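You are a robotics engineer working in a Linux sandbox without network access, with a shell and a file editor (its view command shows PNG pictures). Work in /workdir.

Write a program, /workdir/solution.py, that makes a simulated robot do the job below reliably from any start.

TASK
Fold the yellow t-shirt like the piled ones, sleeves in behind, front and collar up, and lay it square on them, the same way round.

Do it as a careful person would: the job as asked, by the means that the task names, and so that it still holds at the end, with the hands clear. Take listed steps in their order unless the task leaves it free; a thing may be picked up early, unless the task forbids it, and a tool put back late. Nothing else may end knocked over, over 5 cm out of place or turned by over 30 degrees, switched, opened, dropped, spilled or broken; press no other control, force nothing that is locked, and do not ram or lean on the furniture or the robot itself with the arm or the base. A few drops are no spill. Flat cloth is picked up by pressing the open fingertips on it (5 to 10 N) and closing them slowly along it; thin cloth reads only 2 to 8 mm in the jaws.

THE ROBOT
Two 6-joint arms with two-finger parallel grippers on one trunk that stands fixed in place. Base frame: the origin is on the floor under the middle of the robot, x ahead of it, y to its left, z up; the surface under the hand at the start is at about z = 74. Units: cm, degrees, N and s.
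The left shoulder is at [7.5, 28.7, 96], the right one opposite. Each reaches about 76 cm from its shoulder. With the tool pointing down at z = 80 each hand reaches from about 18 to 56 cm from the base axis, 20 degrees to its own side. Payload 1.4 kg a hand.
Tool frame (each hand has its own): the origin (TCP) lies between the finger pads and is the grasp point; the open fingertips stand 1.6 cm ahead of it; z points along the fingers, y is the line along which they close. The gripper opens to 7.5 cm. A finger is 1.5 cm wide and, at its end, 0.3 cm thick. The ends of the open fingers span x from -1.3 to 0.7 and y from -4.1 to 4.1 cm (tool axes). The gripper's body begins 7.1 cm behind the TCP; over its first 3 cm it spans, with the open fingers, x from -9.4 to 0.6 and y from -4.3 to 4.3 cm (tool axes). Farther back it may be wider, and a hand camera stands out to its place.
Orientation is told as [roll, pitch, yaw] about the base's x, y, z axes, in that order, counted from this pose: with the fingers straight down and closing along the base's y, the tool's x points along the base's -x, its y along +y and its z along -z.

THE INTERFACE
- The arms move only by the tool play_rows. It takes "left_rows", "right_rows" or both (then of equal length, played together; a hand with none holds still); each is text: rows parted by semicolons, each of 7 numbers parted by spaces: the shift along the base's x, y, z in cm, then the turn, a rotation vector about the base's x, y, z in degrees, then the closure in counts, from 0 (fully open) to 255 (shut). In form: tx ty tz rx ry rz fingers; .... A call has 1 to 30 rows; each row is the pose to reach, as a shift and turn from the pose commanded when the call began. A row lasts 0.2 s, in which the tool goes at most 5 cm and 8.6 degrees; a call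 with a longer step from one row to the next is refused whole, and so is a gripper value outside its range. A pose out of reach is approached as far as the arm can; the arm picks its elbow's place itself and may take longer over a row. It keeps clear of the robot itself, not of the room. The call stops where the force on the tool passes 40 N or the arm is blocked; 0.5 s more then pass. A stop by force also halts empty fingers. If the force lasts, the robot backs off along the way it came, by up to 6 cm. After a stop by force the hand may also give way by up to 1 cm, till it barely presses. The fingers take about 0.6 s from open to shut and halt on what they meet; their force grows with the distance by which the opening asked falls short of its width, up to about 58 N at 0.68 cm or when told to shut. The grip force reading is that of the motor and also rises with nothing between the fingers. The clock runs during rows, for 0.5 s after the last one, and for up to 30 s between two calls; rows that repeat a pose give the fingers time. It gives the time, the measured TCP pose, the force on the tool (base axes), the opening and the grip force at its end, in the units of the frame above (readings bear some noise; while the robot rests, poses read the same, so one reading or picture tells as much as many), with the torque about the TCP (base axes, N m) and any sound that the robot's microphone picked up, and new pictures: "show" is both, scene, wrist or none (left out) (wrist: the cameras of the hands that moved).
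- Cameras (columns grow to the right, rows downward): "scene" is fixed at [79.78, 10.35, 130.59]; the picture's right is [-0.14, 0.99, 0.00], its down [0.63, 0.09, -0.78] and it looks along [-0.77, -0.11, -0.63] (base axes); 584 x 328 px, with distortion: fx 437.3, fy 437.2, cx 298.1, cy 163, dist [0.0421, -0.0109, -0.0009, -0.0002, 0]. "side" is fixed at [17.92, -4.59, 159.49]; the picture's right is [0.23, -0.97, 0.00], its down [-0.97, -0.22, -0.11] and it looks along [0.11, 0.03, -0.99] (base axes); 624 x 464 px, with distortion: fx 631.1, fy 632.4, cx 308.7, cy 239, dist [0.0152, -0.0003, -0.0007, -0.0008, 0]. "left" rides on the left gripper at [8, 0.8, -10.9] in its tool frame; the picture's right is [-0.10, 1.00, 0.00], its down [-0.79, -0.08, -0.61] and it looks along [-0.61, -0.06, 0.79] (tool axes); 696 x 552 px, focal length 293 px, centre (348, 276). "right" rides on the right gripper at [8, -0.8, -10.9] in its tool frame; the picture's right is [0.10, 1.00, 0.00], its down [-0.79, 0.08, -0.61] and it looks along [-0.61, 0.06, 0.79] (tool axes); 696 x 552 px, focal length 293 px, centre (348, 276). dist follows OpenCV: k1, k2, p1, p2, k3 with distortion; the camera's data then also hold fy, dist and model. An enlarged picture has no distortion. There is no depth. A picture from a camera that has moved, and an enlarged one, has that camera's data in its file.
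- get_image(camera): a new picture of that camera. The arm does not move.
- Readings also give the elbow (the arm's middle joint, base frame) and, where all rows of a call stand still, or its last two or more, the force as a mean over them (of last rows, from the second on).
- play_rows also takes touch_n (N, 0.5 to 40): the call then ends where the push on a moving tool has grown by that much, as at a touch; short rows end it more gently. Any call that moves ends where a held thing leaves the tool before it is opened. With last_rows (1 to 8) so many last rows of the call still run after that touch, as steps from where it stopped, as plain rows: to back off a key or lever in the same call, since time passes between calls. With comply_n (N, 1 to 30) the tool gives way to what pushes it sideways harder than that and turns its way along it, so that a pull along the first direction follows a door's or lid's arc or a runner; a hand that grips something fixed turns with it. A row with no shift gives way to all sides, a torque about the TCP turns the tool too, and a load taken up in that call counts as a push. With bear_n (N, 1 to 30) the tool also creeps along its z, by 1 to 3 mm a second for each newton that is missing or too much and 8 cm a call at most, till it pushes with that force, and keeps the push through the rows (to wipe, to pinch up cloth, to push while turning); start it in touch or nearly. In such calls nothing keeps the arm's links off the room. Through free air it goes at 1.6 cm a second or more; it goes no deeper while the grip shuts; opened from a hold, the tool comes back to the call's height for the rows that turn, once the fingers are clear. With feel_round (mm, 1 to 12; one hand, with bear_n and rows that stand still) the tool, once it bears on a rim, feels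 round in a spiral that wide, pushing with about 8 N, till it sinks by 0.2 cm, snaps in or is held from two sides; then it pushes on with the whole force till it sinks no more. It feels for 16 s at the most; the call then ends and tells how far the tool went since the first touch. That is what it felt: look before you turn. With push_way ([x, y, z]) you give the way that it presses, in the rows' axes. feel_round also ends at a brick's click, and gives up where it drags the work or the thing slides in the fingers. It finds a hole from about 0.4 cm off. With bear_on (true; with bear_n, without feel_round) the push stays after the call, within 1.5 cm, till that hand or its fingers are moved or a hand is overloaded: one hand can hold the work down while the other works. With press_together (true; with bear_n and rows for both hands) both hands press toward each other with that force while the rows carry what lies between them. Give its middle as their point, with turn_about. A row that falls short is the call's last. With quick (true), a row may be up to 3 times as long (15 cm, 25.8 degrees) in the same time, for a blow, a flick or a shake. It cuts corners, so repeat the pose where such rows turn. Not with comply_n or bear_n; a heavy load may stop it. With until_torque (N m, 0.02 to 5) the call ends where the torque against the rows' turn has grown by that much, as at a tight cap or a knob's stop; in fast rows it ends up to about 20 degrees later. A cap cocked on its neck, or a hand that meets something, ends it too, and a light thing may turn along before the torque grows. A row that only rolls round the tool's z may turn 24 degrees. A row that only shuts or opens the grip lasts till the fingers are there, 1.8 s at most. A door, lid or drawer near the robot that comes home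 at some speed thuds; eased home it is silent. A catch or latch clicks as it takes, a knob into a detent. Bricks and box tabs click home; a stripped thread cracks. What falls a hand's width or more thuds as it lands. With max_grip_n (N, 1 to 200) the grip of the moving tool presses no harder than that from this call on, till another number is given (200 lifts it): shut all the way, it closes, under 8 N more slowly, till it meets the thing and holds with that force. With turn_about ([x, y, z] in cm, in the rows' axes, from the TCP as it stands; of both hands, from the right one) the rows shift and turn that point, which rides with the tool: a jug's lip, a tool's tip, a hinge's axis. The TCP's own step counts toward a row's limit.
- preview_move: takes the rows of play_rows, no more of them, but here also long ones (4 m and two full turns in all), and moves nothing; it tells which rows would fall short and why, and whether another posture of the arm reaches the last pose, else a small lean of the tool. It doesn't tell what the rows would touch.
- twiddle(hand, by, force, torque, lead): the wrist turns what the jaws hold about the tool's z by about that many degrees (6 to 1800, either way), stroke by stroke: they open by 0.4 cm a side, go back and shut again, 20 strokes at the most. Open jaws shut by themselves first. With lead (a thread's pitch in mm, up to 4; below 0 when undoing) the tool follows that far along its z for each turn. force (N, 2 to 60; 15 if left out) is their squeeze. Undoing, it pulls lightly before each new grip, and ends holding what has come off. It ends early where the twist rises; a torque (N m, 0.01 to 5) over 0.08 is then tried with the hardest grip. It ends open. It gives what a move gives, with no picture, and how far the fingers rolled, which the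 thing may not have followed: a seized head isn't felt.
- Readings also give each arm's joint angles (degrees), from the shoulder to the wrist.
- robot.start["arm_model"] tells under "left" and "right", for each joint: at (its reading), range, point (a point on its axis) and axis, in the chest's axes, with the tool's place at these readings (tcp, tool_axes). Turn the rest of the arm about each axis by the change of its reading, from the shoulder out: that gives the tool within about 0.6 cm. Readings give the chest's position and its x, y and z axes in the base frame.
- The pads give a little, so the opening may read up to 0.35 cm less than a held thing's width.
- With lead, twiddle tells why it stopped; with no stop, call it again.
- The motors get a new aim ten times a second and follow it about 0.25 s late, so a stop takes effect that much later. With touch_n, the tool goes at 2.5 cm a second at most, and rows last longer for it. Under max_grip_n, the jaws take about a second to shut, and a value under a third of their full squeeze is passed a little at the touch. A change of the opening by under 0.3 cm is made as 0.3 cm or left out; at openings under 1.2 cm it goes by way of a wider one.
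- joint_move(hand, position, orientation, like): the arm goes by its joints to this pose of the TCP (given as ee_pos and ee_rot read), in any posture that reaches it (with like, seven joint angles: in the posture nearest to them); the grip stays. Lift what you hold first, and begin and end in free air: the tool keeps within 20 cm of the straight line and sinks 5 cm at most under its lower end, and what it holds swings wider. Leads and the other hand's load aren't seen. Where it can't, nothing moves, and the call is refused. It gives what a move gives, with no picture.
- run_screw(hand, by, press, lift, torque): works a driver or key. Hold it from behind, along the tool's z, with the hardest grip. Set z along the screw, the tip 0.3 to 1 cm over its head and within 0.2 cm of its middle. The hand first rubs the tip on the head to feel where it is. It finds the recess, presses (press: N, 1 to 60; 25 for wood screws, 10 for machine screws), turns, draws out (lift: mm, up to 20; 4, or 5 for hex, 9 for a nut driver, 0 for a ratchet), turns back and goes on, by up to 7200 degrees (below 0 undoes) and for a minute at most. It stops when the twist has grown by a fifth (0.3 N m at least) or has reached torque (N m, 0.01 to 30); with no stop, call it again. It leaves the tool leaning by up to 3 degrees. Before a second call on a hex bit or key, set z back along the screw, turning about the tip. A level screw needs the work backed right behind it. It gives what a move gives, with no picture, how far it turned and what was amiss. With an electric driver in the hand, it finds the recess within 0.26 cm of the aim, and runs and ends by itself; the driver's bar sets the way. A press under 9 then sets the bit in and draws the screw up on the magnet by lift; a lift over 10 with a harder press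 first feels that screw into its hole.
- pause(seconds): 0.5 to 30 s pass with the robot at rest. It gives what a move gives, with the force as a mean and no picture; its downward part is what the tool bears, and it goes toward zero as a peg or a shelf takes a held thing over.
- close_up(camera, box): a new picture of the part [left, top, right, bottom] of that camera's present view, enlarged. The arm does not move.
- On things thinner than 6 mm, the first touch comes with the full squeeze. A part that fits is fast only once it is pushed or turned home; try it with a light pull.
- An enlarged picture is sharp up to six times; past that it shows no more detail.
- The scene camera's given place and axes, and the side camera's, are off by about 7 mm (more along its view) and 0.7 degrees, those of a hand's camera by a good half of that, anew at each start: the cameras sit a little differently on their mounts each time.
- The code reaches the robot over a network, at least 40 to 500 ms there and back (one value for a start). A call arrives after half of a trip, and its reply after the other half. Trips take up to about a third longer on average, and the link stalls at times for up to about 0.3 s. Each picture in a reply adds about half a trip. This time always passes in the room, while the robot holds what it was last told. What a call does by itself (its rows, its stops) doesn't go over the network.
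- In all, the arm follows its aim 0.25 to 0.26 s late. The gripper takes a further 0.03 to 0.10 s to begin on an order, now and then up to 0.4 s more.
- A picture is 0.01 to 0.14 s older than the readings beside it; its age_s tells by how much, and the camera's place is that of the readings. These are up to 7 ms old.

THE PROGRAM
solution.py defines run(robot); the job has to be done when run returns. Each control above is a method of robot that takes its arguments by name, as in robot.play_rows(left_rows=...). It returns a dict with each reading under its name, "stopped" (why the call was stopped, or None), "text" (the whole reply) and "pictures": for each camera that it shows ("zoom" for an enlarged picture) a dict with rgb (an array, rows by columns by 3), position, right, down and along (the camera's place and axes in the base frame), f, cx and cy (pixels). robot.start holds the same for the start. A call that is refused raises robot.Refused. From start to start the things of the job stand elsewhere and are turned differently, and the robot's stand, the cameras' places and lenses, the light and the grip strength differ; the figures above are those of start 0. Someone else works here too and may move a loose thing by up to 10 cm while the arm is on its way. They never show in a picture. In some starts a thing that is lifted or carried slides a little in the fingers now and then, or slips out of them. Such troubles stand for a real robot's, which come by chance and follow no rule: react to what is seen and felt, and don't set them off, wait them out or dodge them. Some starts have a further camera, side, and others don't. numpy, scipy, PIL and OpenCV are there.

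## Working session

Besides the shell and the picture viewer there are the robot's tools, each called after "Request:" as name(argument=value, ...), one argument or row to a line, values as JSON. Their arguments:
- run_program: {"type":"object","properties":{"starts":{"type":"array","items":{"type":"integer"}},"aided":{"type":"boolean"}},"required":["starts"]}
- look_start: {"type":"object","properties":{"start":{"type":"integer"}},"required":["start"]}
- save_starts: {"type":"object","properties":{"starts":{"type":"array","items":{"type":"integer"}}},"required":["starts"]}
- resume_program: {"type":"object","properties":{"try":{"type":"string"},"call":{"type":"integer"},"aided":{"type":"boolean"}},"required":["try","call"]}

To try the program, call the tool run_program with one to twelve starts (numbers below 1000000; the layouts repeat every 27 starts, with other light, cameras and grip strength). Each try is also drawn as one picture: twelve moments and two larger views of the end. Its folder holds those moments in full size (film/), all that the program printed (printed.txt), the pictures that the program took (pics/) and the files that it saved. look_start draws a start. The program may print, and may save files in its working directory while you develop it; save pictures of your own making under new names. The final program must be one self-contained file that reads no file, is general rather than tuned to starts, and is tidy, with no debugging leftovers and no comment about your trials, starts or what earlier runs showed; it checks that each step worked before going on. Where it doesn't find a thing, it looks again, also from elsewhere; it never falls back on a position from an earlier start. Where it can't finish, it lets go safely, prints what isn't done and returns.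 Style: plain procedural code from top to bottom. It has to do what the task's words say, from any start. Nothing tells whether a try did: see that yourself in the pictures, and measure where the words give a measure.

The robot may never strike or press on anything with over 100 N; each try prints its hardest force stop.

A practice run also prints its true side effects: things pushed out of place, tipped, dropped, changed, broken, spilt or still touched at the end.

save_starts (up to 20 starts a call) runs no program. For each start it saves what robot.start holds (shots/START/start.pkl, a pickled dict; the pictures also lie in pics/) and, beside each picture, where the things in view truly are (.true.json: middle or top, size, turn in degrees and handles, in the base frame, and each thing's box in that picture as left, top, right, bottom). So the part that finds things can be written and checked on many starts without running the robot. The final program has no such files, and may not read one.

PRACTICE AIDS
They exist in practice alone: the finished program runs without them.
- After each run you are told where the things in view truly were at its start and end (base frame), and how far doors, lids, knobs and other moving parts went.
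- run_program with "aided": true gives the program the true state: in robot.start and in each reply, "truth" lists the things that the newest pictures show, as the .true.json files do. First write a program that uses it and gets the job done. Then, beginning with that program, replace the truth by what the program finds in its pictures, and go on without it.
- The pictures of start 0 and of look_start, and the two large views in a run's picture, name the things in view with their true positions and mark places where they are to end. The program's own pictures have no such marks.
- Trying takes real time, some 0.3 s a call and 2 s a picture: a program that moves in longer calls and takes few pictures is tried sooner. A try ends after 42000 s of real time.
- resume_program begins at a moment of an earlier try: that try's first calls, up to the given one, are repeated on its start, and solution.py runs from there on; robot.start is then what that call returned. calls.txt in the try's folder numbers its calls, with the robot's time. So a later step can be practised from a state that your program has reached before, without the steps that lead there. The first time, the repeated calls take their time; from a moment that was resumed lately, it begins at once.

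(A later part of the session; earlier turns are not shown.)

View /workdir/v.png

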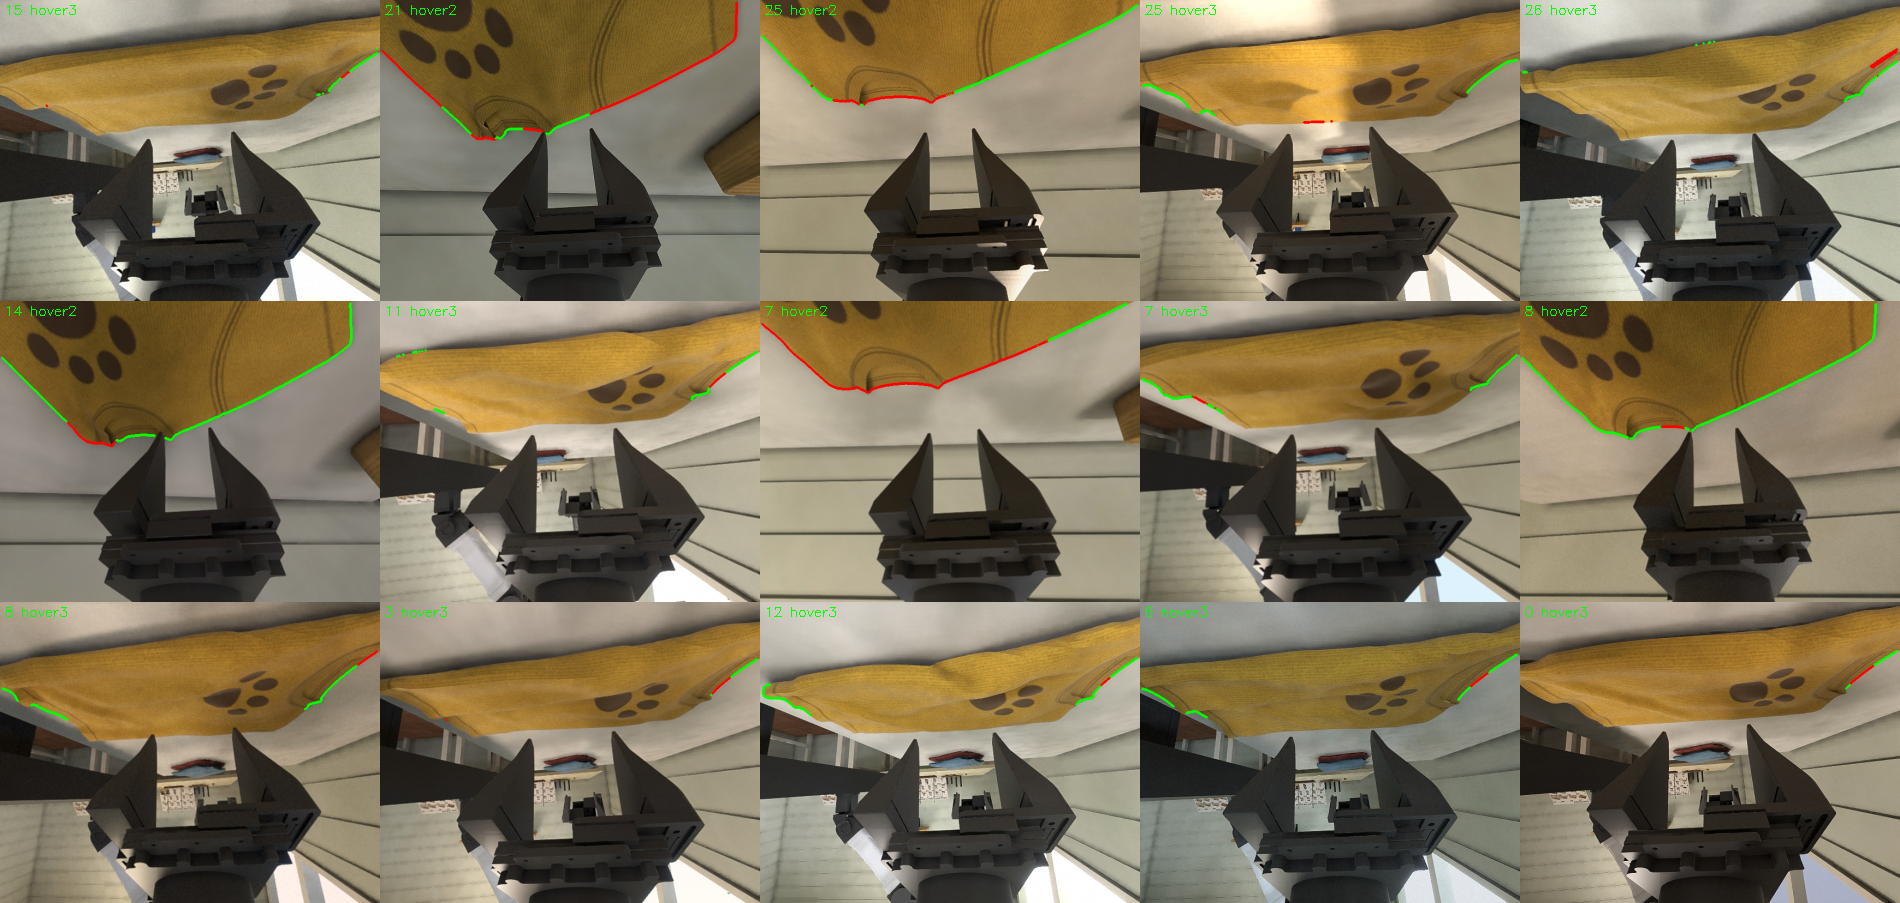

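```bash
cd /workdir && wc -l final.py && cat final.py | sed -n 1,420p
```

```text
912 final.py
"""Folds the yellow t-shirt and lays it on the pile.

Each side is pinched along its fold line, lifted and laid down under the body. The strip is then lifted by its
middle, so that it hangs in half, and is laid on the pile collar first. Lengths are in cm and angles in degrees.
A frame is (x, y, heading); places in it are (along, across). A pose is (fingertip place, tool axes, opening).
"""
import cv2
import numpy as np
from scipy import ndimage
from scipy.optimize import least_squares
from scipy.spatial.transform import Rotation

HANDS = ("left", "right")
SIDE = {"left": 1, "right": -1}
X, Y, Z = np.eye(3)

# The robot.
DOWN = np.diag([-1.0, 1.0, -1.0])
TIP = np.array([0.0, 0.0, 1.6])
OPEN = 7.5
SHOULDER = {hand: np.array([6.0, 30.0 * SIDE[hand], 96.0]) for hand in HANDS}
PLATFORM = np.array([[-20, -42, 60], [16.3, 42, 85]])
HAND_BALLS = np.array([[-6.5, 2.5, -10], [-6.5, -2.5, -10], [-2, 2.5, -10], [-2, -2.5, -10], [4, 0, -11],
                       [8.3, 0, -11.5], [0, 0, -4]])
BALL_RADII = np.array([4, 4, 5, 4.5, 4.5, 4.5, 5.5, 4.5, 3.5, 3.5, 3.5, 3.5, 1.5, 2.7, 2.5])
# Usual size of an arm's errors: six joints, shifts in tool and base axes, the camera's turn and shift.
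ERROR_SPREAD = np.array([0.5, 1, 1, 2, 2, 3] + [0.5] * 3 + [0.6] * 3 + [0.4] * 3 + [0.35] * 3)
FIRM = 1e3

# The things: heights, and clockwise outlines about the middle of the flat shirt's hem and of a piled shirt.
TABLE = 74.0
CLOTH = TABLE + 0.25
PILE_RIM = TABLE + 3.3
PILE_TOP = TABLE + 4.0
HALF_SHIRT = np.array([(0, 15.1), (23.3, 15.1), (22, 18.9), (30, 23.8), (30.8, 23.1), (35.3, 14.5), (38.9, 6.8),
                       (40.1, 5.1), (39.1, 3)])
SHIRT = np.vstack([HALF_SHIRT, (38.7, 0), HALF_SHIRT[::-1] * [1, -1]])
PILE = np.array([(-9.8, 0), (-9.2, 6.3), (-7.8, 7.7), (-2.1, 7.6), (5.9, 8.2), (7.3, 6.7), (7.9, 5), (8.9, 4.1),
                 (8.2, -0.4), (8.9, -4.8), (7.9, -5.9), (7.3, -7.5), (6.4, -8.6), (-8.2, -8.4), (-9.1, -7.5)])
PILE_SIDE = 9.0
PILE_RADIUS = 7.0
UNFOLDED = 30.0
LOOKOUTS = ((30, 0), (44, 0), (34, -20), (34, 20))

# The folds: by side, the fold line's distance from the middle and how high it is lifted.
FOLD_LINE = {-1: 7.8, 1: 8.5}
FOLD_HEIGHT = {-1: 15.9, 1: 14.3}
SIDE_GRIPS = (2.8, 34.0)
SIDE_GAP = 4.0
HALF_LINE = 18.9
HALF_GRIP = 4.5
HALF_GAP = 7.2
HANG = 17.6
TUCK = 27.0
LAID_GRIP = -7.2
EASY_REACH = 71.0

state = {}


class Trouble(Exception):
    pass


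def must(done, trouble):
    if not done:
        raise Trouble(trouble)


# ---------------------------------------------------------------- geometry

def rotation(vector):
    return Rotation.from_rotvec(vector, degrees=True).as_matrix()


def turn_between(axes, other):
    return Rotation.from_matrix(other @ axes.T).as_rotvec(degrees=True)


def angle_between(axes, other):
    return np.linalg.norm(turn_between(axes, other))


def unit(vector):
    return vector / np.sqrt(vector @ vector)


def cross(a, b):
    return np.array([a[1] * b[2] - a[2] * b[1], a[2] * b[0] - a[0] * b[2], a[0] * b[1] - a[1] * b[0]])


def tool_axes(yaw=0.0, roll=0.0, pitch=0.0):
    """Axes of a tool whose pinched ridge heads along yaw, rolled about the ridge and pitched along it."""
    return Rotation.from_euler("ZXY", [yaw, roll, pitch], degrees=True).as_matrix() @ DOWN


def to_local(frame, points):
    return (points[..., :2] - frame[:2]) @ rotation(frame[2] * Z)[:2, :2]


def to_base(frame, along, across, z=TABLE):
    return np.array([frame[0], frame[1], z]) + rotation(frame[2] * Z) @ [along, across, 0]


def outside_by(points, polygon):
    """Signed distance of points from a polygon."""
    sides = np.roll(polygon, -1, 0) - polygon
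    rel = points[:, None] - polygon
    share = np.clip((rel * sides).sum(2) / (sides ** 2).sum(1), 0, 1)
    distance = np.linalg.norm(rel - share[..., None] * sides, axis=2).min(1)
    spans = (rel[..., 1] > 0) != (rel[..., 1] > sides[:, 1])
    right = (sides[:, 0] * rel[..., 1] - sides[:, 1] * rel[..., 0]) * sides[:, 1] > 0
    return np.where((spans & right).sum(1) % 2, -distance, distance)


# ---------------------------------------------------------------- arm model

def linkage(hand, position, axes):
    """Joint points, joint axes and the room to the joints' stops (about degrees) at a TCP pose."""
    base = SHOULDER[hand]
    wrist = position - 16.7 * axes[:, 2] - 4.32 * axes[:, 0]
    out = unit((wrist - base) * [1, 1, 0])
    normal = cross(Z, out)
    link = unit(axes[:, 2] - normal * (axes[:, 2] @ normal))
    swing = cross(normal, link)
    shoulder, knuckle = base + 2 * out, wrist - 7.37 * link
    span = np.linalg.norm(knuckle - shoulder)
    rise = np.arctan2((knuckle - shoulder) @ Z, (knuckle - shoulder) @ out)
    rise += np.arccos(np.clip((span ** 2 + 26.4 ** 2 - 25.22 ** 2) / (2 * span * 26.4), -1, 1))
    elbow = shoulder + 26.4 * (np.cos(rise) * out + np.sin(rise) * Z)
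    fore = knuckle - elbow
    bend = np.degrees(np.arctan2(cross(fore, link) @ normal, fore @ link)) - 13.76
    lean = np.degrees(np.arcsin(axes[:, 2] @ normal))
    roll = np.degrees(np.arctan2(axes[:, 0] @ cross(axes[:, 2], swing), axes[:, 0] @ swing))
    room = np.array([79 - abs(bend), 88 - abs(lean), 118 - abs(roll), 6 * (51.6 - span)])
    return (np.array([base, shoulder, elbow, knuckle, wrist, wrist]),
            np.array([Z, normal, normal, normal, swing, axes[:, 2]]), room)


def error_terms(hand, position, axes):
    """How the errors of an arm shift and turn its tool at a read pose."""
    points, joint_axes, _ = linkage(hand, position, axes)
    return np.c_[np.radians(cross(joint_axes.T, (position - points).T)), axes, np.eye(3)], joint_axes.T


def pose_error(terms, errors):
    return terms[0] @ errors[:12], rotation(terms[1] @ errors[:6])


def read_pose(reply, hand):
    turned = Rotation.from_euler("xyz", reply[hand + "_ee_rot"], degrees=True)
    return np.array(reply[hand + "_ee_pos"], float), turned.as_matrix() @ DOWN


def tip_pose(hand, position, axes):
    """True fingertip place and tool axes for a read TCP pose."""
    shift, twist = pose_error(error_terms(hand, position, axes), state["errors"][hand])
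    return position + shift + twist @ axes @ TIP, twist @ axes


def tcp_pose(hand, tip, axes):
    """TCP pose to command so that the fingertips truly come to a place."""
    position, read = tip - axes @ TIP, axes
    for _ in range(2):
        shift, twist = pose_error(error_terms(hand, position, read), state["errors"][hand])
        position, read = tip - axes @ TIP - shift, twist.T @ axes
    return position, read


def joint_room(hand, tip, axes):
    return linkage(hand, *tcp_pose(hand, tip, axes))[2]


def balls(hand, tip, axes):
    """Centres of the balls that enclose an arm with its hand and camera."""
    position = tip - axes @ TIP
    _, shoulder, elbow, knuckle, wrist, _ = linkage(hand, position, axes)[0]
    return np.vstack([shoulder + np.outer([1 / 3, 2 / 3, 1], elbow - shoulder),
                      elbow + np.outer([0.25, 0.5, 0.75, 1], knuckle - elbow), wrist, position + HAND_BALLS @ axes.T])


def arm_clearance(left, right):
    return (np.linalg.norm(left[:, None] - right, axis=2) - BALL_RADII[:, None] - BALL_RADII).min(1)


def room_clearance(centres):
    """Clearance of an arm's outer balls from the table and from the robot's own platform."""
    beside = np.maximum(np.maximum(PLATFORM[0] - centres, centres - PLATFORM[1]), 0)
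    inside = np.maximum(np.minimum(centres - PLATFORM[0], PLATFORM[1] - centres).min(1), 0)
    return (np.minimum(np.linalg.norm(beside, axis=1) - inside, centres[:, 2] - TABLE) - BALL_RADII)[3:]


def postures(wishes, firmness, slack=0.0):
    """Tip places and tool angles near the wished ones that the arms reach, clear of each other and the room.

    wishes: hand -> (tip, [yaw, roll, pitch]); firmness: hand -> cost of a degree off each angle;
    slack: how far all tips may readily shift together. Also gives the remaining strain.
    """
    def unpack(guess):
        shift = np.r_[slack * guess[:2], 0]
        return {hand: (tip + shift, angles + offsets / np.array(firmness[hand]))
                for (hand, (tip, angles)), offsets in zip(wishes.items(), guess[2:].reshape(-1, 3))}

    def strains(guess):
        parts, centres = [], []
        for hand, (tip, angles) in unpack(guess).items():
            axes = tool_axes(*angles)
            centres.append(balls(hand, tip, axes))
            parts += [6 - joint_room(hand, tip, axes), 4 * (1.2 - room_clearance(centres[-1]))]
        if len(centres) == 2:
            parts.append(1.5 * (5.5 - arm_clearance(*centres)))
        return np.r_[guess, np.logaddexp(0, np.concatenate(parts) - 1)]

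    fit = least_squares(strains, np.zeros(2 + 3 * len(wishes)), max_nfev=40, ftol=1e-3)
    return unpack(fit.x), np.sqrt(2 * fit.cost)


def posed(plan, gap):
    return {hand: (tip, tool_axes(*angles), gap) for hand, (tip, angles) in plan.items()}


def shifted(pose, shift, gap=None):
    return pose[0] + shift, pose[1], pose[2] if gap is None else gap


# ---------------------------------------------------------------- motion

def aimed_pose(hand):
    """The pose that a hand was last sent to."""
    return (*tip_pose(hand, *state["aim"][hand]), state["gap"][hand])


def reached_tip(hand):
    return tip_pose(hand, *read_pose(state["reply"], hand))[0]


def thickness(hand):
    return state["reply"][hand + "_finger_gap"]


def send(paths, **options):
    """Plays one row for each pose of the hands' paths; tells whether all rows ran."""
    rows, ends = {}, {}
    for hand, poses in paths.items():
        origin, origin_axes = state["aim"][hand]
        lines = []
        for tip, axes, gap in poses:
            position, read = ends[hand] = tcp_pose(hand, tip, axes)
            step = np.r_[position - origin, turn_between(origin_axes, read)]
            lines.append(" ".join(f"{value:.3f}" for value in step) + f" {round(255 * (1 - gap / OPEN))}")
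        rows[hand + "_rows"] = ";".join(lines)
    state["reply"] = reply = state["robot"].play_rows(**rows, **options)
    state["gap"].update({hand: poses[-1][2] for hand, poses in paths.items()})
    state["stopped"] = bool(reply["stopped"])
    whole = not state["stopped"] and "out of reach" not in reply["text"]
    if not whole:
        state["reply"] = state["robot"].pause(seconds=0.5)
        ends = {hand: read_pose(state["reply"], hand) for hand in paths}
    state["aim"].update(ends)
    return whole


def within_reach(hand, tip, axes):
    """The tool axes, turned as little as it takes for the arm to reach a place."""
    def lacks(twist):
        return np.r_[0.05 * twist, np.maximum(3.5 - joint_room(hand, tip, rotation(twist) @ axes), 0)]

    if not lacks(np.zeros(3)).any():
        return axes
    return rotation(least_squares(lacks, np.zeros(3), x_scale=5, max_nfev=15, ftol=1e-3).x) @ axes


def between(a, b, share):
    return a[0] + share * (b[0] - a[0]), rotation(share * turn_between(a[1], b[1])) @ a[1], a[2] + share * (b[2] - a[2])


def spans(routes, length, angle):
    """For each leg of the routes, how many steps of a length or angle the busier hand needs."""
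    return np.max([[max(np.linalg.norm(b[0] - a[0]) / length, angle_between(a[1], b[1]) / angle, 0.003)
                    for a, b in zip(poses, poses[1:])] for poses in routes.values()], 0)


def detailed(routes):
    """Routes from where the hands are, in short steps that the arms can reach."""
    routes = {hand: [aimed_pose(hand)] + poses for hand, poses in routes.items()}
    counts = spans(routes, 5, 15).astype(int) + 1
    for hand, poses in routes.items():
        steps = [between(a, b, share) for a, b, count in zip(poses, poses[1:], counts)
                 for share in np.arange(1, count + 1) / count]
        routes[hand] = poses[:1] + [(tip, within_reach(hand, tip, axes), gap) for tip, axes, gap in steps]
    return routes


def eased(routes, speed):
    """Paths, a pose for each row, that take the hands along their routes in step, gently at both ends."""
    routes = detailed(routes)
    marks = np.r_[0, np.cumsum(spans(routes, speed, 7.5))]
    count = int(np.ceil(marks[-1] + 1.8))
    pace = np.minimum(np.minimum(np.arange(count) + 1, count - np.arange(count)) / 2.7, 1)
    places = np.interp(np.cumsum(pace) / pace.sum() * marks[-1], marks, np.arange(len(marks)))
    legs = np.minimum(places.astype(int), len(marks) - 2)
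    return {hand: [between(poses[leg], poses[leg + 1], place - leg) for leg, place in zip(legs, places)]
            for hand, poses in routes.items()}


def move(routes, speed=4.2, attempts=3):
    """Moves the hands through their poses at a speed in cm a row; tells whether they got to the end."""
    paths = eased(routes, speed)
    count = len(next(iter(paths.values())))
    most = 30 if min(state["gap"].values()) > 0 else 8
    for rows in np.array_split(np.arange(count), -(-count // most)):
        if send({hand: poses[rows[0]:rows[-1] + 1] for hand, poses in paths.items()}):
            continue
        off = np.sum([[np.linalg.norm(tip - reached_tip(hand)) + angle_between(axes, aimed_pose(hand)[1]) / 8
                       for tip, axes, _ in poses] for hand, poses in paths.items()], 0)
        if off[-1] < 2:
            return True
        rest = min(rows[off[rows].argmin()] + 3, count - 1)
        return (attempts > 1 and not state["stopped"]
                and move({hand: poses[rest:] for hand, poses in paths.items()}, speed, attempts - 1))
    return True


def least_clearance(routes):
    routes = detailed(routes)
    count = max(map(len, routes.values()))
    left, right = ([balls(hand, *pose[:2]) for pose in routes.get(hand, [aimed_pose(hand)] * count)] for hand in HANDS)
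    return min(arm_clearance(*pair).min() for pair in zip(left, right))


def travel(goals):
    """Takes empty hands to their poses, by way of their own sides where they would come close."""
    options = []
    for outward in (0, 10, 20):
        routes = {hand: [shifted(pose, outward * SIDE[hand] * Y * np.clip((22 - SIDE[hand] * pose[0][1]) / 20, 0, 1))
                         for pose in (aimed_pose(hand), goal)] + [goal] for hand, goal in goals.items()}
        options.append((least_clearance(routes) - 0.03 * outward, routes))
        if options[-1][0] > 4:
            break
    return move(max(options, key=lambda option: option[0])[1])


def side_by_side(x, y, spread, z, yaw=0.0):
    """Mirrored poses of the two open hands."""
    return {hand: (np.array([x, y + SIDE[hand] * spread, z]), tool_axes(SIDE[hand] * yaw), OPEN) for hand in HANDS}


# ---------------------------------------------------------------- pictures

def camera(view, errors):
    """True place and axes (right, down, along) of the camera of a view."""
    picture = view["picture"]
    shift, twist = pose_error(view["terms"], errors)
    arm = picture["position"] - view["position"] + view["axes"] @ errors[15:18]
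    return (view["position"] + shift + twist @ arm,
            twist @ rotation(view["axes"] @ errors[12:15]) @ np.c_[picture["right"], picture["down"], picture["along"]])


def on_plane(view, pixels, z, errors=None):
    picture = view["picture"]
    place, axes = camera(view, state["errors"][view["hand"]] if errors is None else errors)
    rays = np.c_[(pixels - [picture["cx"], picture["cy"]]) / picture["f"], np.ones(len(pixels))] @ axes.T
    return place + rays * ((z - place[2]) / np.minimum(rays[:, 2], -0.05))[:, None]


def colours(rgb):
    """Log red/green and green/blue ratios against the grey of the picture, and brightness."""
    smooth = cv2.GaussianBlur(rgb.astype(np.float32), (0, 0), 0.8) + 4
    logs = np.log(smooth)
    red, yellow, light = logs[..., 0] - logs[..., 1], logs[..., 1] - logs[..., 2], smooth.max(2)
    grey = (abs(red - 0.08) < 0.25) & (abs(yellow - 0.08) < 0.28) & (light > 70)
    if grey.sum() < 500:
        return red - 0.08, yellow - 0.1, light
    return red - np.median(red[grey]), yellow - np.median(yellow[grey]), light


def blobs(view, mask, keep):
    """The parts of a mask that lie on the table and pass a test."""
    labels, count = ndimage.label(cv2.morphologyEx(mask.astype(np.uint8), cv2.MORPH_OPEN, np.ones((3, 3), np.uint8)))
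    found = np.zeros(mask.shape, bool)
    for number in np.flatnonzero(np.bincount(labels.ravel(), minlength=count + 1)[1:] > 60) + 1:
        blob = labels == number
        x, y, _ = on_plane(view, np.argwhere(blob).mean(0)[None, ::-1], TABLE + 1)[0]
        if 8 < x < 80 and abs(y) < 75 and keep(blob):
            found |= blob
    return found


def rim(mask, light, least):
    """Outline pixels of a mask, without those at the picture's border or at something darker."""
    mask = ndimage.binary_fill_holes(mask)
    contours, _ = cv2.findContours(mask.astype(np.uint8), cv2.RETR_EXTERNAL, cv2.CHAIN_APPROX_NONE)
    if not contours:
        return np.zeros((0, 2))
    pixels = np.vstack([contour[:, 0] for contour in contours])
    slope = np.stack(np.gradient(cv2.GaussianBlur(mask.astype(np.float32), (0, 0), 2))[::-1], -1)
    outward = -slope[pixels[:, 1], pixels[:, 0]]
    outward /= np.linalg.norm(outward, axis=1)[:, None] + 1e-9
    inner, outer = (ndimage.map_coordinates(light, (pixels + reach * outward).T[::-1], order=1, mode="nearest")
                    for reach in (-4, 5))
    good = ((pixels > 4) & (pixels < np.array(mask.shape[::-1]) - 5)).all(1) & (outer > least * inner)
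    return (pixels + 0.5 * outward)[good]


def make_view(reply, hand, picture):
    """A hand camera's picture with the inner and the outline pixels of the yellow shirt and of the pile's top."""
    position, axes = read_pose(reply, hand)
    red, yellow, light = colours(picture["rgb"])
    view = {"hand": hand, "picture": picture, "position": position, "axes": axes, "light": light,
            "terms": error_terms(hand, position, axes)}

    def is_yellow(blob):
        strength = np.median(yellow[blob])
        return strength > 0.55 and np.median(red[blob]) < 0.4 * strength

    shirt = blobs(view, (yellow > 0.38) & (red < 0.62 * yellow) & (red > -0.05), is_yellow)
    pile = blobs(view, (red < -0.22) & (yellow < 0.0) & (light > 40), lambda blob: blob.sum() > 400)
    covered = ndimage.maximum_filter(shirt, 11)
    view["shirt"] = np.argwhere(shirt[::3, ::3])[:, ::-1] * 3.0, rim(shirt, light, 0.72)
    view["pile"] = np.argwhere(pile[::3, ::3])[:, ::-1] * 3.0, rim(pile, light * ~(covered & ~pile), 0.45)
```

```bash
cd /workdir && cat final.py | sed -n 420,900p
```

```text
    view["pile"] = np.argwhere(pile[::3, ::3])[:, ::-1] * 3.0, rim(pile, light * ~(covered & ~pile), 0.45)
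    return view


def look(hands=HANDS):
    return [make_view(state["reply"], hand, state["robot"].get_image(camera=hand)["pictures"][hand]) for hand in hands]


def shows(views, thing):
    return sum(len(view[thing][1]) for view in views) > 150


def points_of(views, thing, z):
    """Inner and outline points of a thing that lies at a height."""
    return [np.vstack([on_plane(view, view[thing][part], z) for view in views]) for part in (0, 1)]


def thinned(items, count):
    return items[np.linspace(0, len(items) - 1, min(count, len(items))).astype(int)]


def fit_outline(polygon, inner, edge, headings):
    """Frame that lays a polygon over the inner and outline points of a thing, and how far most of these miss it."""
    inner, edge = thinned(inner, 150), thinned(edge, 200)

    def misses(frame):
        return np.r_[outside_by(to_local(frame, edge), polygon),
                     np.maximum(outside_by(to_local(frame, inner), polygon), 0)]

    moments = cv2.moments(polygon.astype(np.float32))
    middle = moments["m10"] / moments["m00"] * X
    fits = [least_squares(misses, np.r_[(np.median(inner, 0) - rotation(heading * Z) @ middle)[:2], heading],
                          loss="soft_l1", f_scale=0.3, max_nfev=20, x_scale=[1, 1, 3]) for heading in headings]
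    best = min(fits, key=lambda fit: fit.cost)
    return np.r_[best.x[:2], (best.x[2] + 180) % 360 - 180], np.percentile(abs(best.fun[:len(edge)]), 85)


# ---------------------------------------------------------------- calibration

def tip_pixels(view, errors):
    """Where the two open fingertips should show in a view."""
    picture = view["picture"]
    shift, twist = pose_error(view["terms"], errors)
    tips = view["position"] + shift + np.array([[0.65, -3.95, 1.6], [0.65, 3.95, 1.6]]) @ (twist @ view["axes"]).T
    place, axes = camera(view, errors)
    local = (tips - place) @ axes
    return local[:, :2] / local[:, 2:] * picture["f"] + [picture["cx"], picture["cy"]]


def seen_tip_pixels(views):
    """Where the two open fingertips show in the views of one hand."""
    light = np.max([view["light"] for view in views], 0)
    pixels = []
    for column, row in tip_pixels(views[0], np.zeros(18)).round().astype(int):
        patch = light[row - 30:row + 50, column - 35:column + 35]
        labels, _ = ndimage.label(patch < (np.percentile(patch, 8) + np.percentile(patch, 70)) / 2)
        rows, columns = np.nonzero(labels == np.bincount(labels[-1], labels[-1] > 0).argmax())
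        pixels.append([columns[rows <= rows.min() + 2].mean() + column - 35, rows.min() + row - 30.5])
    return np.array(pixels)


def calibrate(views, frame):
    """Fits both arms' errors and the flat shirt's place and size to its outline; gives its frame if all views agree."""
    samples = []
    for view in views:
        inner, edge = (pixels[outside_by(to_local(frame, on_plane(view, pixels, CLOTH)), SHIRT) < 12]
                       for pixels in view["shirt"])
        if len(edge) > 200:
            samples.append((view, thinned(edge, 60), thinned(inner, 25)))
    own = {hand: [view for view, _, _ in samples if view["hand"] == hand] for hand in HANDS}
    if min(map(len, own.values())) < 2:
        return None
    tips = {hand: seen_tip_pixels(own[hand]) for hand in HANDS}

    def unpack(guess):
        return SHIRT * (1 + 0.02 * guess[3:5]), dict(zip(HANDS, guess[5:].reshape(2, 18) * ERROR_SPREAD))

    def outline_misses(guess):
        outline, errors = unpack(guess)
        for view, edge, inner in samples:
            points = on_plane(view, np.vstack([edge, inner]), CLOTH, errors[view["hand"]])
            miss = outside_by(to_local(guess[:3], points), outline)
            yield miss[:len(edge)], np.maximum(miss[len(edge):], 0)

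    def misses(guess, loose):
        errors = unpack(guess)[1]
        seen = np.concatenate([np.concatenate(pair) for pair in outline_misses(guess)]) / loose
        off = np.ravel([tip_pixels(own[hand][0], errors[hand]) - tips[hand] for hand in HANDS])
        shifts = np.ravel([view["terms"][0] @ errors[view["hand"]][:12] for view, _, _ in samples])
        return np.r_[seen / (1 + 4 * seen ** 2) ** 0.25, off / (1 + off ** 2 / 4) ** 0.25, shifts / 0.9, guess[3:]]

    guess = np.r_[frame, np.zeros(38)]
    for loose in (4.0, 1.2, 0.35):
        guess = least_squares(misses, guess, args=(loose,), max_nfev=25, ftol=1e-4).x
    agreeing = [view for (view, _, _), (edge, _) in zip(samples, outline_misses(guess)) if np.median(abs(edge)) < 0.35]
    if len(agreeing) < len(samples):
        return calibrate(agreeing, guess[:3]) if len(agreeing) == len(samples) - 1 > 5 else None
    state["outline"], state["errors"] = unpack(guess)
    return guess[:3]


# ---------------------------------------------------------------- finding things

def shirt_views(frame):
    """Views of the shirt from both of its sides."""
    x, y, _ = to_base(frame, 20, 0)
    travel(side_by_side(min(x, 44), y, 16, 94, -76))
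    return look()


def survey():
    """Finds the flat shirt and calibrates the arms on it; gives its frame and the views taken."""
    for lookout in (None,) + LOOKOUTS:
        if lookout:
            travel(side_by_side(*lookout, 12, 99.5))
        views = look()
        if not shows(views, "shirt"):
            continue
        frame, _ = fit_outline(SHIRT, *points_of(views, "shirt", CLOTH), (-40, 0, 40))
        x, y, _ = to_base(frame, 20, 0)
        for poses in (side_by_side(28, y, 12, 99.5), side_by_side(x - 4, y, 14, 88.5, -40)):
            travel(poses)
            views += look()
        views += shirt_views(frame)
        frame = calibrate(views, fit_outline(SHIRT, *points_of(views, "shirt", CLOTH), range(0, 360, 45))[0])
        if frame is not None:
            return frame, views
    raise Trouble("the yellow t-shirt wasn't found lying flat, so it is not folded")


def folded_outline(edges):
    """The shirt's outline with what lies beyond its two long edges (side -> distance) folded under."""
    outline = state["outline"]
    points = np.vstack([np.linspace(a, b, 20, endpoint=False) for a, b in zip(outline, np.roll(outline, -1, 0))])
    points = points[(points[:, 1] <= edges[1]) & (points[:, 1] >= -edges[-1])]
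    return cv2.approxPolyDP(points.astype(np.float32), 0.15, True)[:, 0].astype(float)


def fit_shirt(views, frame, edges):
    """The shirt's frame, its long edges near the expected ones, and how far it differs from such a shape."""
    inner, edge = points_of(views, "shirt", CLOTH + 0.3)
    seen = dict(edges)
    for _ in range(2):
        frame, miss = fit_outline(folded_outline(seen), inner, edge, [frame[2]])
        along, across = to_local(frame, edge).T
        for side, line in edges.items():
            beside = side * across[(along > 4) & (along < 33) & (side * across > 0)]
            if line < UNFOLDED and len(beside):
                seen[side] = np.clip(np.median(beside), line - 2.5, line + 2.5)
    return frame, seen, miss


def locate(frame, *shapes):
    """Looks at the shirt and fits each of the expected pairs of long edges to it."""
    views = shirt_views(frame)
    for lookout in LOOKOUTS:
        if shows(views, "shirt"):
            return [fit_shirt(views, frame, edges) for edges in shapes]
        travel(side_by_side(*lookout, 12, 99.5))
        views = look()
    raise Trouble("the yellow t-shirt was lost from view and is not on the pile")


def still_there(frame, edges, hand):
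    """Whether the part of the shirt under a hand lies where it was last seen."""
    view, = look([hand])
    outlines = [on_plane(view, view["shirt"][1], CLOTH + height) for height in (0, 0.6, 1.2)]
    near = np.linalg.norm(outlines[0] - view["picture"]["position"], axis=1) < 32
    if near.sum() < 50:
        return False
    misses = [abs(outside_by(to_local(frame, points[near]), folded_outline(edges))) for points in outlines]
    return np.percentile(np.min(misses, 0), 90) < 1.8


def pile_views(pile):
    """Two views from the right hand over the pile, with the pile clear of the fingers."""
    views = []
    for yaw in (-65, 15):
        angles = np.array([yaw, 0, 0])
        for _ in range(2):
            tip = to_base(pile, 0, 0, PILE_TOP) + tool_axes(*angles) @ [1.5, 0, -22]
            tip, angles = postures({"right": (tip, angles)}, {"right": [0.05, 0.1, 0.1]})[0]["right"]
        travel({"right": (tip, tool_axes(*angles), OPEN)})
        views += look(["right"])
    return views


def fit_pile(views, headings=range(0, 360, 45)):
    return fit_outline(PILE, *points_of(views, "pile", PILE_RIM), headings)


def find_pile(views):
    """The pile's frame, heading toward the collars, from close views; the given ones tell where to look."""
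    for lookout in LOOKOUTS:
        for _ in range(2):
            if shows(views, "pile"):
                views = pile_views(fit_pile(views)[0])
            if shows(views, "pile"):
                pile, miss = fit_pile(views)
                if miss < 0.9:
                    return pile
        travel(side_by_side(*lookout, 12, 99.5))
        views = look()
    raise Trouble("the pile wasn't found, so the t-shirt is not on it")


# ---------------------------------------------------------------- handling cloth

def press(hand, gaps, force, **options):
    """Takes the fingers through some openings while they bear on the cloth."""
    tip, axes, _ = aimed_pose(hand)
    if not send({hand: [(tip, axes, gap) for gap in gaps]}, bear_n=force, push_way=[0, 0, -1], **options):
        return False
    position, read = state["aim"][hand]
    state["aim"][hand] = np.r_[position[:2], read_pose(state["reply"], hand)[0][2] - 0.5], read
    return True


def pinch(hand, pose, wanted):
    """Presses the open fingertips on the cloth and shuts them along it, again if they hold too little."""
    tip, axes, gap = pose
    for force, enough in ((7.5, wanted), (8.7, 0.6 * wanted), (10, 0.6 * wanted)):
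        must(move({hand: [(tip + 0.4 * Z, axes, gap)]}, 2.5), "a hand didn't get down to the t-shirt")
        for _ in range(3):
            height = reached_tip(hand)[2]
            press(hand, [gap] * 4, force)
            if state["reply"][hand + "_force"][2] > 7 or height - reached_tip(hand)[2] < 0.15:
                break
        if not press(hand, [0], force, max_grip_n=40):
            press(hand, [0], force)
        if thickness(hand) >= enough:
            return
        move({hand: [shifted(aimed_pose(hand), 0.1 * Z, gap)]}, 0.1)
        move({hand: [(tip + 2 * Z, axes, gap)]})
    raise Trouble("the t-shirt couldn't be pinched, so it is not folded and not on the pile")


def plan_grips(tips, angles, order, lean):
    """Postures for two pinches in order: the first hand's alone, then both, with the first one leant aside."""
    first, second = order
    wishes = {hand: (tips[hand], angles[hand] + [0, lean * (hand == first), 0]) for hand in HANDS}
    pair, strain = postures(wishes, {first: [0.15, 0.03, 0.04], second: [0.15, FIRM, 0.04]})
    alone, more = postures({first: (tips[first], pair[first][1] * [1, 0, 1])}, {first: [0.15, FIRM, 0.1]})
    return {"order": order, "pinch": {**pair, **alone}, "aside": pair[first][1], "strain": np.hypot(strain, more)}


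def hover(grips, gap):
    first, second = grips["order"]
    poses = posed(grips["pinch"], gap)
    must(travel({first: shifted(poses[first], 7 * Z), second: shifted(poses[second], [2, 20 * SIDE[second], 13])}),
         "the hands didn't get over the t-shirt")


def approach(frame, edges, plan, gap):
    """Brings the hands over the grips that a plan gives, anew if the shirt isn't where it was."""
    grips = plan(frame, edges)
    hover(grips, gap)
    if not still_there(frame, edges, grips["order"][0]):
        (frame, edges, _), = locate(frame, edges)
        grips = plan(frame, edges)
        hover(grips, gap)
    return frame, edges, grips


def grasp(grips, gap, wanted):
    first, second = grips["order"]
    poses = posed(grips["pinch"], gap)
    pinch(first, poses[first], wanted)
    aside = poses[first][0] + 0.8 * Z, tool_axes(*grips["aside"]), 0
    must(move({first: [aside, aside],
               second: [shifted(poses[second], shift) for shift in ([1, 10 * SIDE[second], 8], [0, SIDE[second], 4])]}),
         "the second hand didn't get over the t-shirt")
    pinch(second, poses[second], wanted)


def follow(route, speed):
    """Moves the hands that hold the shirt through pairs of poses; tells whether they arrived and still hold it."""
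    hands = list(route[0])
    return move({hand: [poses[hand] for poses in route] for hand in hands}, speed) and min(map(thickness, hands)) > 0.08


def release(hands=HANDS):
    """Opens the fingers and draws them up off the cloth."""
    poses = {hand: aimed_pose(hand) for hand in hands}
    move({hand: [shifted(pose, 0.3 * Z, 2.5), shifted(pose, 1.5 * (Z - pose[1][:, 2]), 3.5)]
          for hand, pose in poses.items()}, 0.8)
    move({hand: [shifted(pose, [1, 4 * SIDE[hand], 11], 4)] for hand, pose in poses.items()})


def lay_back(grips):
    """Puts the shirt down where it was taken up."""
    move({hand: [shifted(pose, 1.5 * Z)] for hand, pose in posed(grips["pinch"], 0).items()}, 2)
    release()


# ---------------------------------------------------------------- the side folds

def side_grips(frame, side):
    """Grips at both ends of a side's fold line; the hand of that side pinches first."""
    angles = {hand: np.array([frame[2], 0, 0]) for hand in HANDS}
    options = [{hand: to_base(frame, along, side * FOLD_LINE[side], CLOTH) for hand, along in zip(hands, SIDE_GRIPS)}
               for hands in (HANDS, HANDS[::-1])]
    return min((plan_grips(tips, angles, HANDS[::side], -15 * side) for tips in options),
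               key=lambda grips: grips["strain"])


def side_route(grips, outward, side, drag):
    """The way that lifts a side until its sleeve hangs, and lays the body down over it."""
    height = FOLD_HEIGHT[side]
    inner, end = -0.9 * height, drag - SIDE_GAP / 2
    route = []
    for out, up, roll in ((-1.5, 4, 12), (inner, height, 8), ((inner + end - 5) / 2, height / 2 + 2.1, 15),
                          (end - 5, 4.2, 25), (end, 0.7, 25)):
        wishes = {hand: (tip + out * outward + up * Z, angles - [0, side * roll, 0])
                  for hand, (tip, angles) in grips["pinch"].items()}
        route.append(posed(postures(wishes, {hand: [0.15, 0.04, 0.1] for hand in HANDS})[0], 0))
    return route


def fold_side(frame, edges, side):
    """Folds one side with its sleeve under the body; gives the shirt's new frame and long edges."""
    for _ in range(3):
        frame, edges, grips = approach(frame, edges, lambda place, _: side_grips(place, side), SIDE_GAP)
        outward = rotation(frame[2] * Z) @ (side * Y)
        drag = np.clip(4 - side * to_base(frame, 20, 0)[1], 6, 13)
        route = side_route(grips, outward, side, drag)
        grasp(grips, SIDE_GAP, 0.2)
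        if follow(route[:2], 3) and follow(route[2:], 2):
            release()
            frame = frame + np.r_[drag * outward[:2], 0]
        else:
            lay_back(grips)
        folded, unfolded = locate(frame, {**edges, side: FOLD_LINE[side]}, edges)
        if folded[2] < 2.2:
            return folded[:2]
        frame = min(folded, unfolded, key=lambda fit: fit[2])[0]
    raise Trouble("a sleeve wouldn't fold in, so the t-shirt is not folded and not on the pile")


# ---------------------------------------------------------------- sliding the pile

def left_reach(pile):
    """How far the left hand has to reach to lay the shirt on the pile."""
    return max(np.linalg.norm((to_base(pile, along, HALF_GRIP) - SHOULDER["left"])[:2])
               for along in (LAID_GRIP, LAID_GRIP + HANG))


def handy_place(pile):
    """The nearest frame, along an arc to the left, where both hands reach over the pile with ease."""
    for shift in range(3, 26):
        places = [np.r_[to_base(pile + [0, 0, turn / 2], 0, shift)[:2], pile[2] + turn] for turn in range(3 * shift)]
        place = next((place for place in places if left_reach(place) < EASY_REACH), None)
        if place is not None:
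            return place
    raise Trouble("the pile is out of reach, so the t-shirt is not on it")


def push_line(start, goal, side):
    """Ends of the straight push on one side of the pile that takes it from one frame to another."""
    def turn_error(ends):
        way, arm = (ends[1] - ends[0])[:2], start[:2] - ends[0][:2]
        lead = np.arctan2(way[0] * arm[1] - way[1] * arm[0], way @ arm)
        growth = np.exp(np.linalg.norm(way) * np.linalg.norm(arm) / (arm @ arm + PILE_RADIUS ** 2))
        return abs(np.degrees(2 * np.arctan(growth * np.tan(lead / 2)) - lead) - goal[2] + start[2])

    return min(([to_base(frame, along, side * PILE_SIDE, TABLE + 1) for frame in (start, goal)]
                for along in np.arange(-6, 6, 0.25)), key=turn_error)


def slide(start, goal, side):
    """Pushes the pile at its lowest shirt, with the shut fingers of the right hand."""
    first, last = push_line(start, goal, side)
    poses = []
    for frame, tip, back, up in ((start, first, 5, 10), (start, first, 3, 0), (start, first, 0, 0),
                                 (goal, last, 0, 0), (goal, last, 3, 0.5), (goal, last, 5, 10)):
        angles = np.array([frame[2] - 15, -45, 0] if side > 0 else [frame[2] - 75, 0, 12])
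        wish = tip + to_base([0, 0, frame[2]], 0, side * back, up), angles
        poses.append(posed(postures({"right": wish}, {"right": [0.05, 0.2, 0.1]})[0], 0.5)["right"])
    must(travel({"right": poses[0]}) and move({"right": poses[1:2]}, 2.5), "the hand didn't get beside the pile")
    move({"right": poses[2:4] + poses[3:4]}, 1.2)
    move({"right": poses[4:]})


# ---------------------------------------------------------------- the half fold, onto the pile

def half_grips(frame, edges):
    """Grips side by side across the middle of the strip."""
    middle = (edges[1] - edges[-1]) / 2
    tips = {hand: to_base(frame, HALF_LINE, middle + SIDE[hand] * HALF_GRIP, CLOTH + 0.6) for hand in HANDS}
    angles = {"left": np.array([frame[2] - 90, 0, -35]), "right": np.array([frame[2] - 90, 0, 20])}
    return plan_grips(tips, angles, HANDS, 0)


def bearing(tips):
    """Heading and slope of the line from the left to the right fingertips."""
    x, y, z = unit(tips["right"] - tips["left"])
    return np.degrees([np.arctan2(y, x), np.arcsin(z)])


def holding(grips, tips, roll=0.0, tuck=TUCK, hands=HANDS):
    """Poses of the hands that hold the fold at these places, turned inward to keep its edges from spreading."""
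    yaw, slope = bearing(tips) - bearing({hand: tip for hand, (tip, _) in grips["pinch"].items()})
    wishes = {hand: (tips[hand], grips["pinch"][hand][1] + [yaw, roll, -SIDE[hand] * tuck - slope]) for hand in hands}
    return posed(postures(wishes, {hand: [0.08, 0.1, 0.06] for hand in hands}, slack=0.8)[0], 0)


def laying_route(grips, pile):
    """The way from where the shirt hangs just clear of the pile, down and back until it lies on it."""
    return [holding(grips, {hand: to_base(pile, LAID_GRIP + rest, SIDE[hand] * HALF_GRIP, PILE_TOP + 2.2 + 0.9 * rest)
                            for hand in HANDS}, roll)
            for rest, roll in ((HANG + 1, 0), (12.5, 4), (9, 8), (5, 14), (2.5, 20), (0, 20))]


def lift_middle(frame, edges):
    """Takes up the strip by its middle so that it hangs in half; gives the grips."""
    for _ in range(3):
        frame, edges, grips = approach(frame, edges, half_grips, HALF_GAP)
        route = [holding(grips, {hand: np.r_[tip[:2], z] for hand, (tip, _) in grips["pinch"].items()}, tuck=tuck)
                 for z, tuck in ((CLOTH + 5, 0.3 * TUCK), (PILE_TOP + HANG + 1.5, TUCK))]
        grasp(grips, HALF_GAP, 0.42)
        if follow(route, 2.5):
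            return grips
        lay_back(grips)
        (frame, edges, miss), = locate(frame, edges)
        must(miss < 2.5, "the t-shirt slipped from the fingers and is not on the pile")
    raise Trouble("the t-shirt kept slipping from the fingers and is not on the pile")


def carry(grips, goal):
    """Takes the hanging shirt from where it is to a pair of poses."""
    start = {hand: aimed_pose(hand)[0] for hand in HANDS}
    route = [holding(grips, {hand: start[hand] + share * (goal[hand][0] - start[hand]) for hand in HANDS})
             for share in (0.33, 0.67)]
    must(follow(route + [goal], 2.5), "the t-shirt didn't get to the pile")


def stack(grips, pile):
    """Carries the hanging shirt over the pile, checks the pile's place and lays the shirt on it; gives that place."""
    route = laying_route(grips, pile)
    carry(grips, route[0])
    views = look(["right"])
    if shows(views, "pile"):
        seen, miss = fit_pile(views, [pile[2]])
        if miss < 0.9 and np.linalg.norm((seen - pile) / [1, 1, 4]) > 2:
            pile = seen
            route = laying_route(grips, pile)
            carry(grips, route[0])
    must(follow(route[1:], 2), "the t-shirt wasn't laid down on the pile")
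    release()
    return pile


def inspect(pile):
    """Measures the folded shirt against the pile and says so if it doesn't lie square on it."""
    travel({"left": (np.array([34, 8, 97.0]), tool_axes(-60), OPEN)})
    views = pile_views(pile)
    must(shows(views, "shirt"), "the t-shirt is not on the pile")
    outline = to_local(pile, points_of(views, "shirt", PILE_TOP + 1)[1])
    low, high = np.percentile(outline, [1, 99], axis=0)
    off = abs(np.r_[low - PILE.min(0), high - PILE.max(0)]).max()
    print(f"The folded t-shirt measures {high[0] - low[0]:.1f} by {high[1] - low[1]:.1f} cm; "
          f"its edges are up to {off:.1f} cm off the pile's.")
    must(off <= 2.5, "the t-shirt doesn't lie square on the pile")


def let_go():
    """Lowers whatever is still held, opens the hands and lifts them clear."""
    poses = {hand: aimed_pose(hand) for hand in HANDS}
    drop = max(min(pose[0][2] for pose in poses.values()) - PILE_TOP - 3, 0)
    if min(state["gap"].values()) == 0:
        move({hand: [shifted(pose, -drop * Z)] for hand, pose in poses.items()}, 2)
    low = [hand for hand in HANDS if state["gap"][hand] == 0 or aimed_pose(hand)[0][2] < PILE_TOP + 6]
    if low:
        release(low)


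def run(robot):
    state.update(robot=robot, reply=robot.start, errors={hand: np.zeros(18) for hand in HANDS},
                 aim={hand: read_pose(robot.start, hand) for hand in HANDS}, gap={hand: OPEN for hand in HANDS})
    try:
        frame, views = survey()
```

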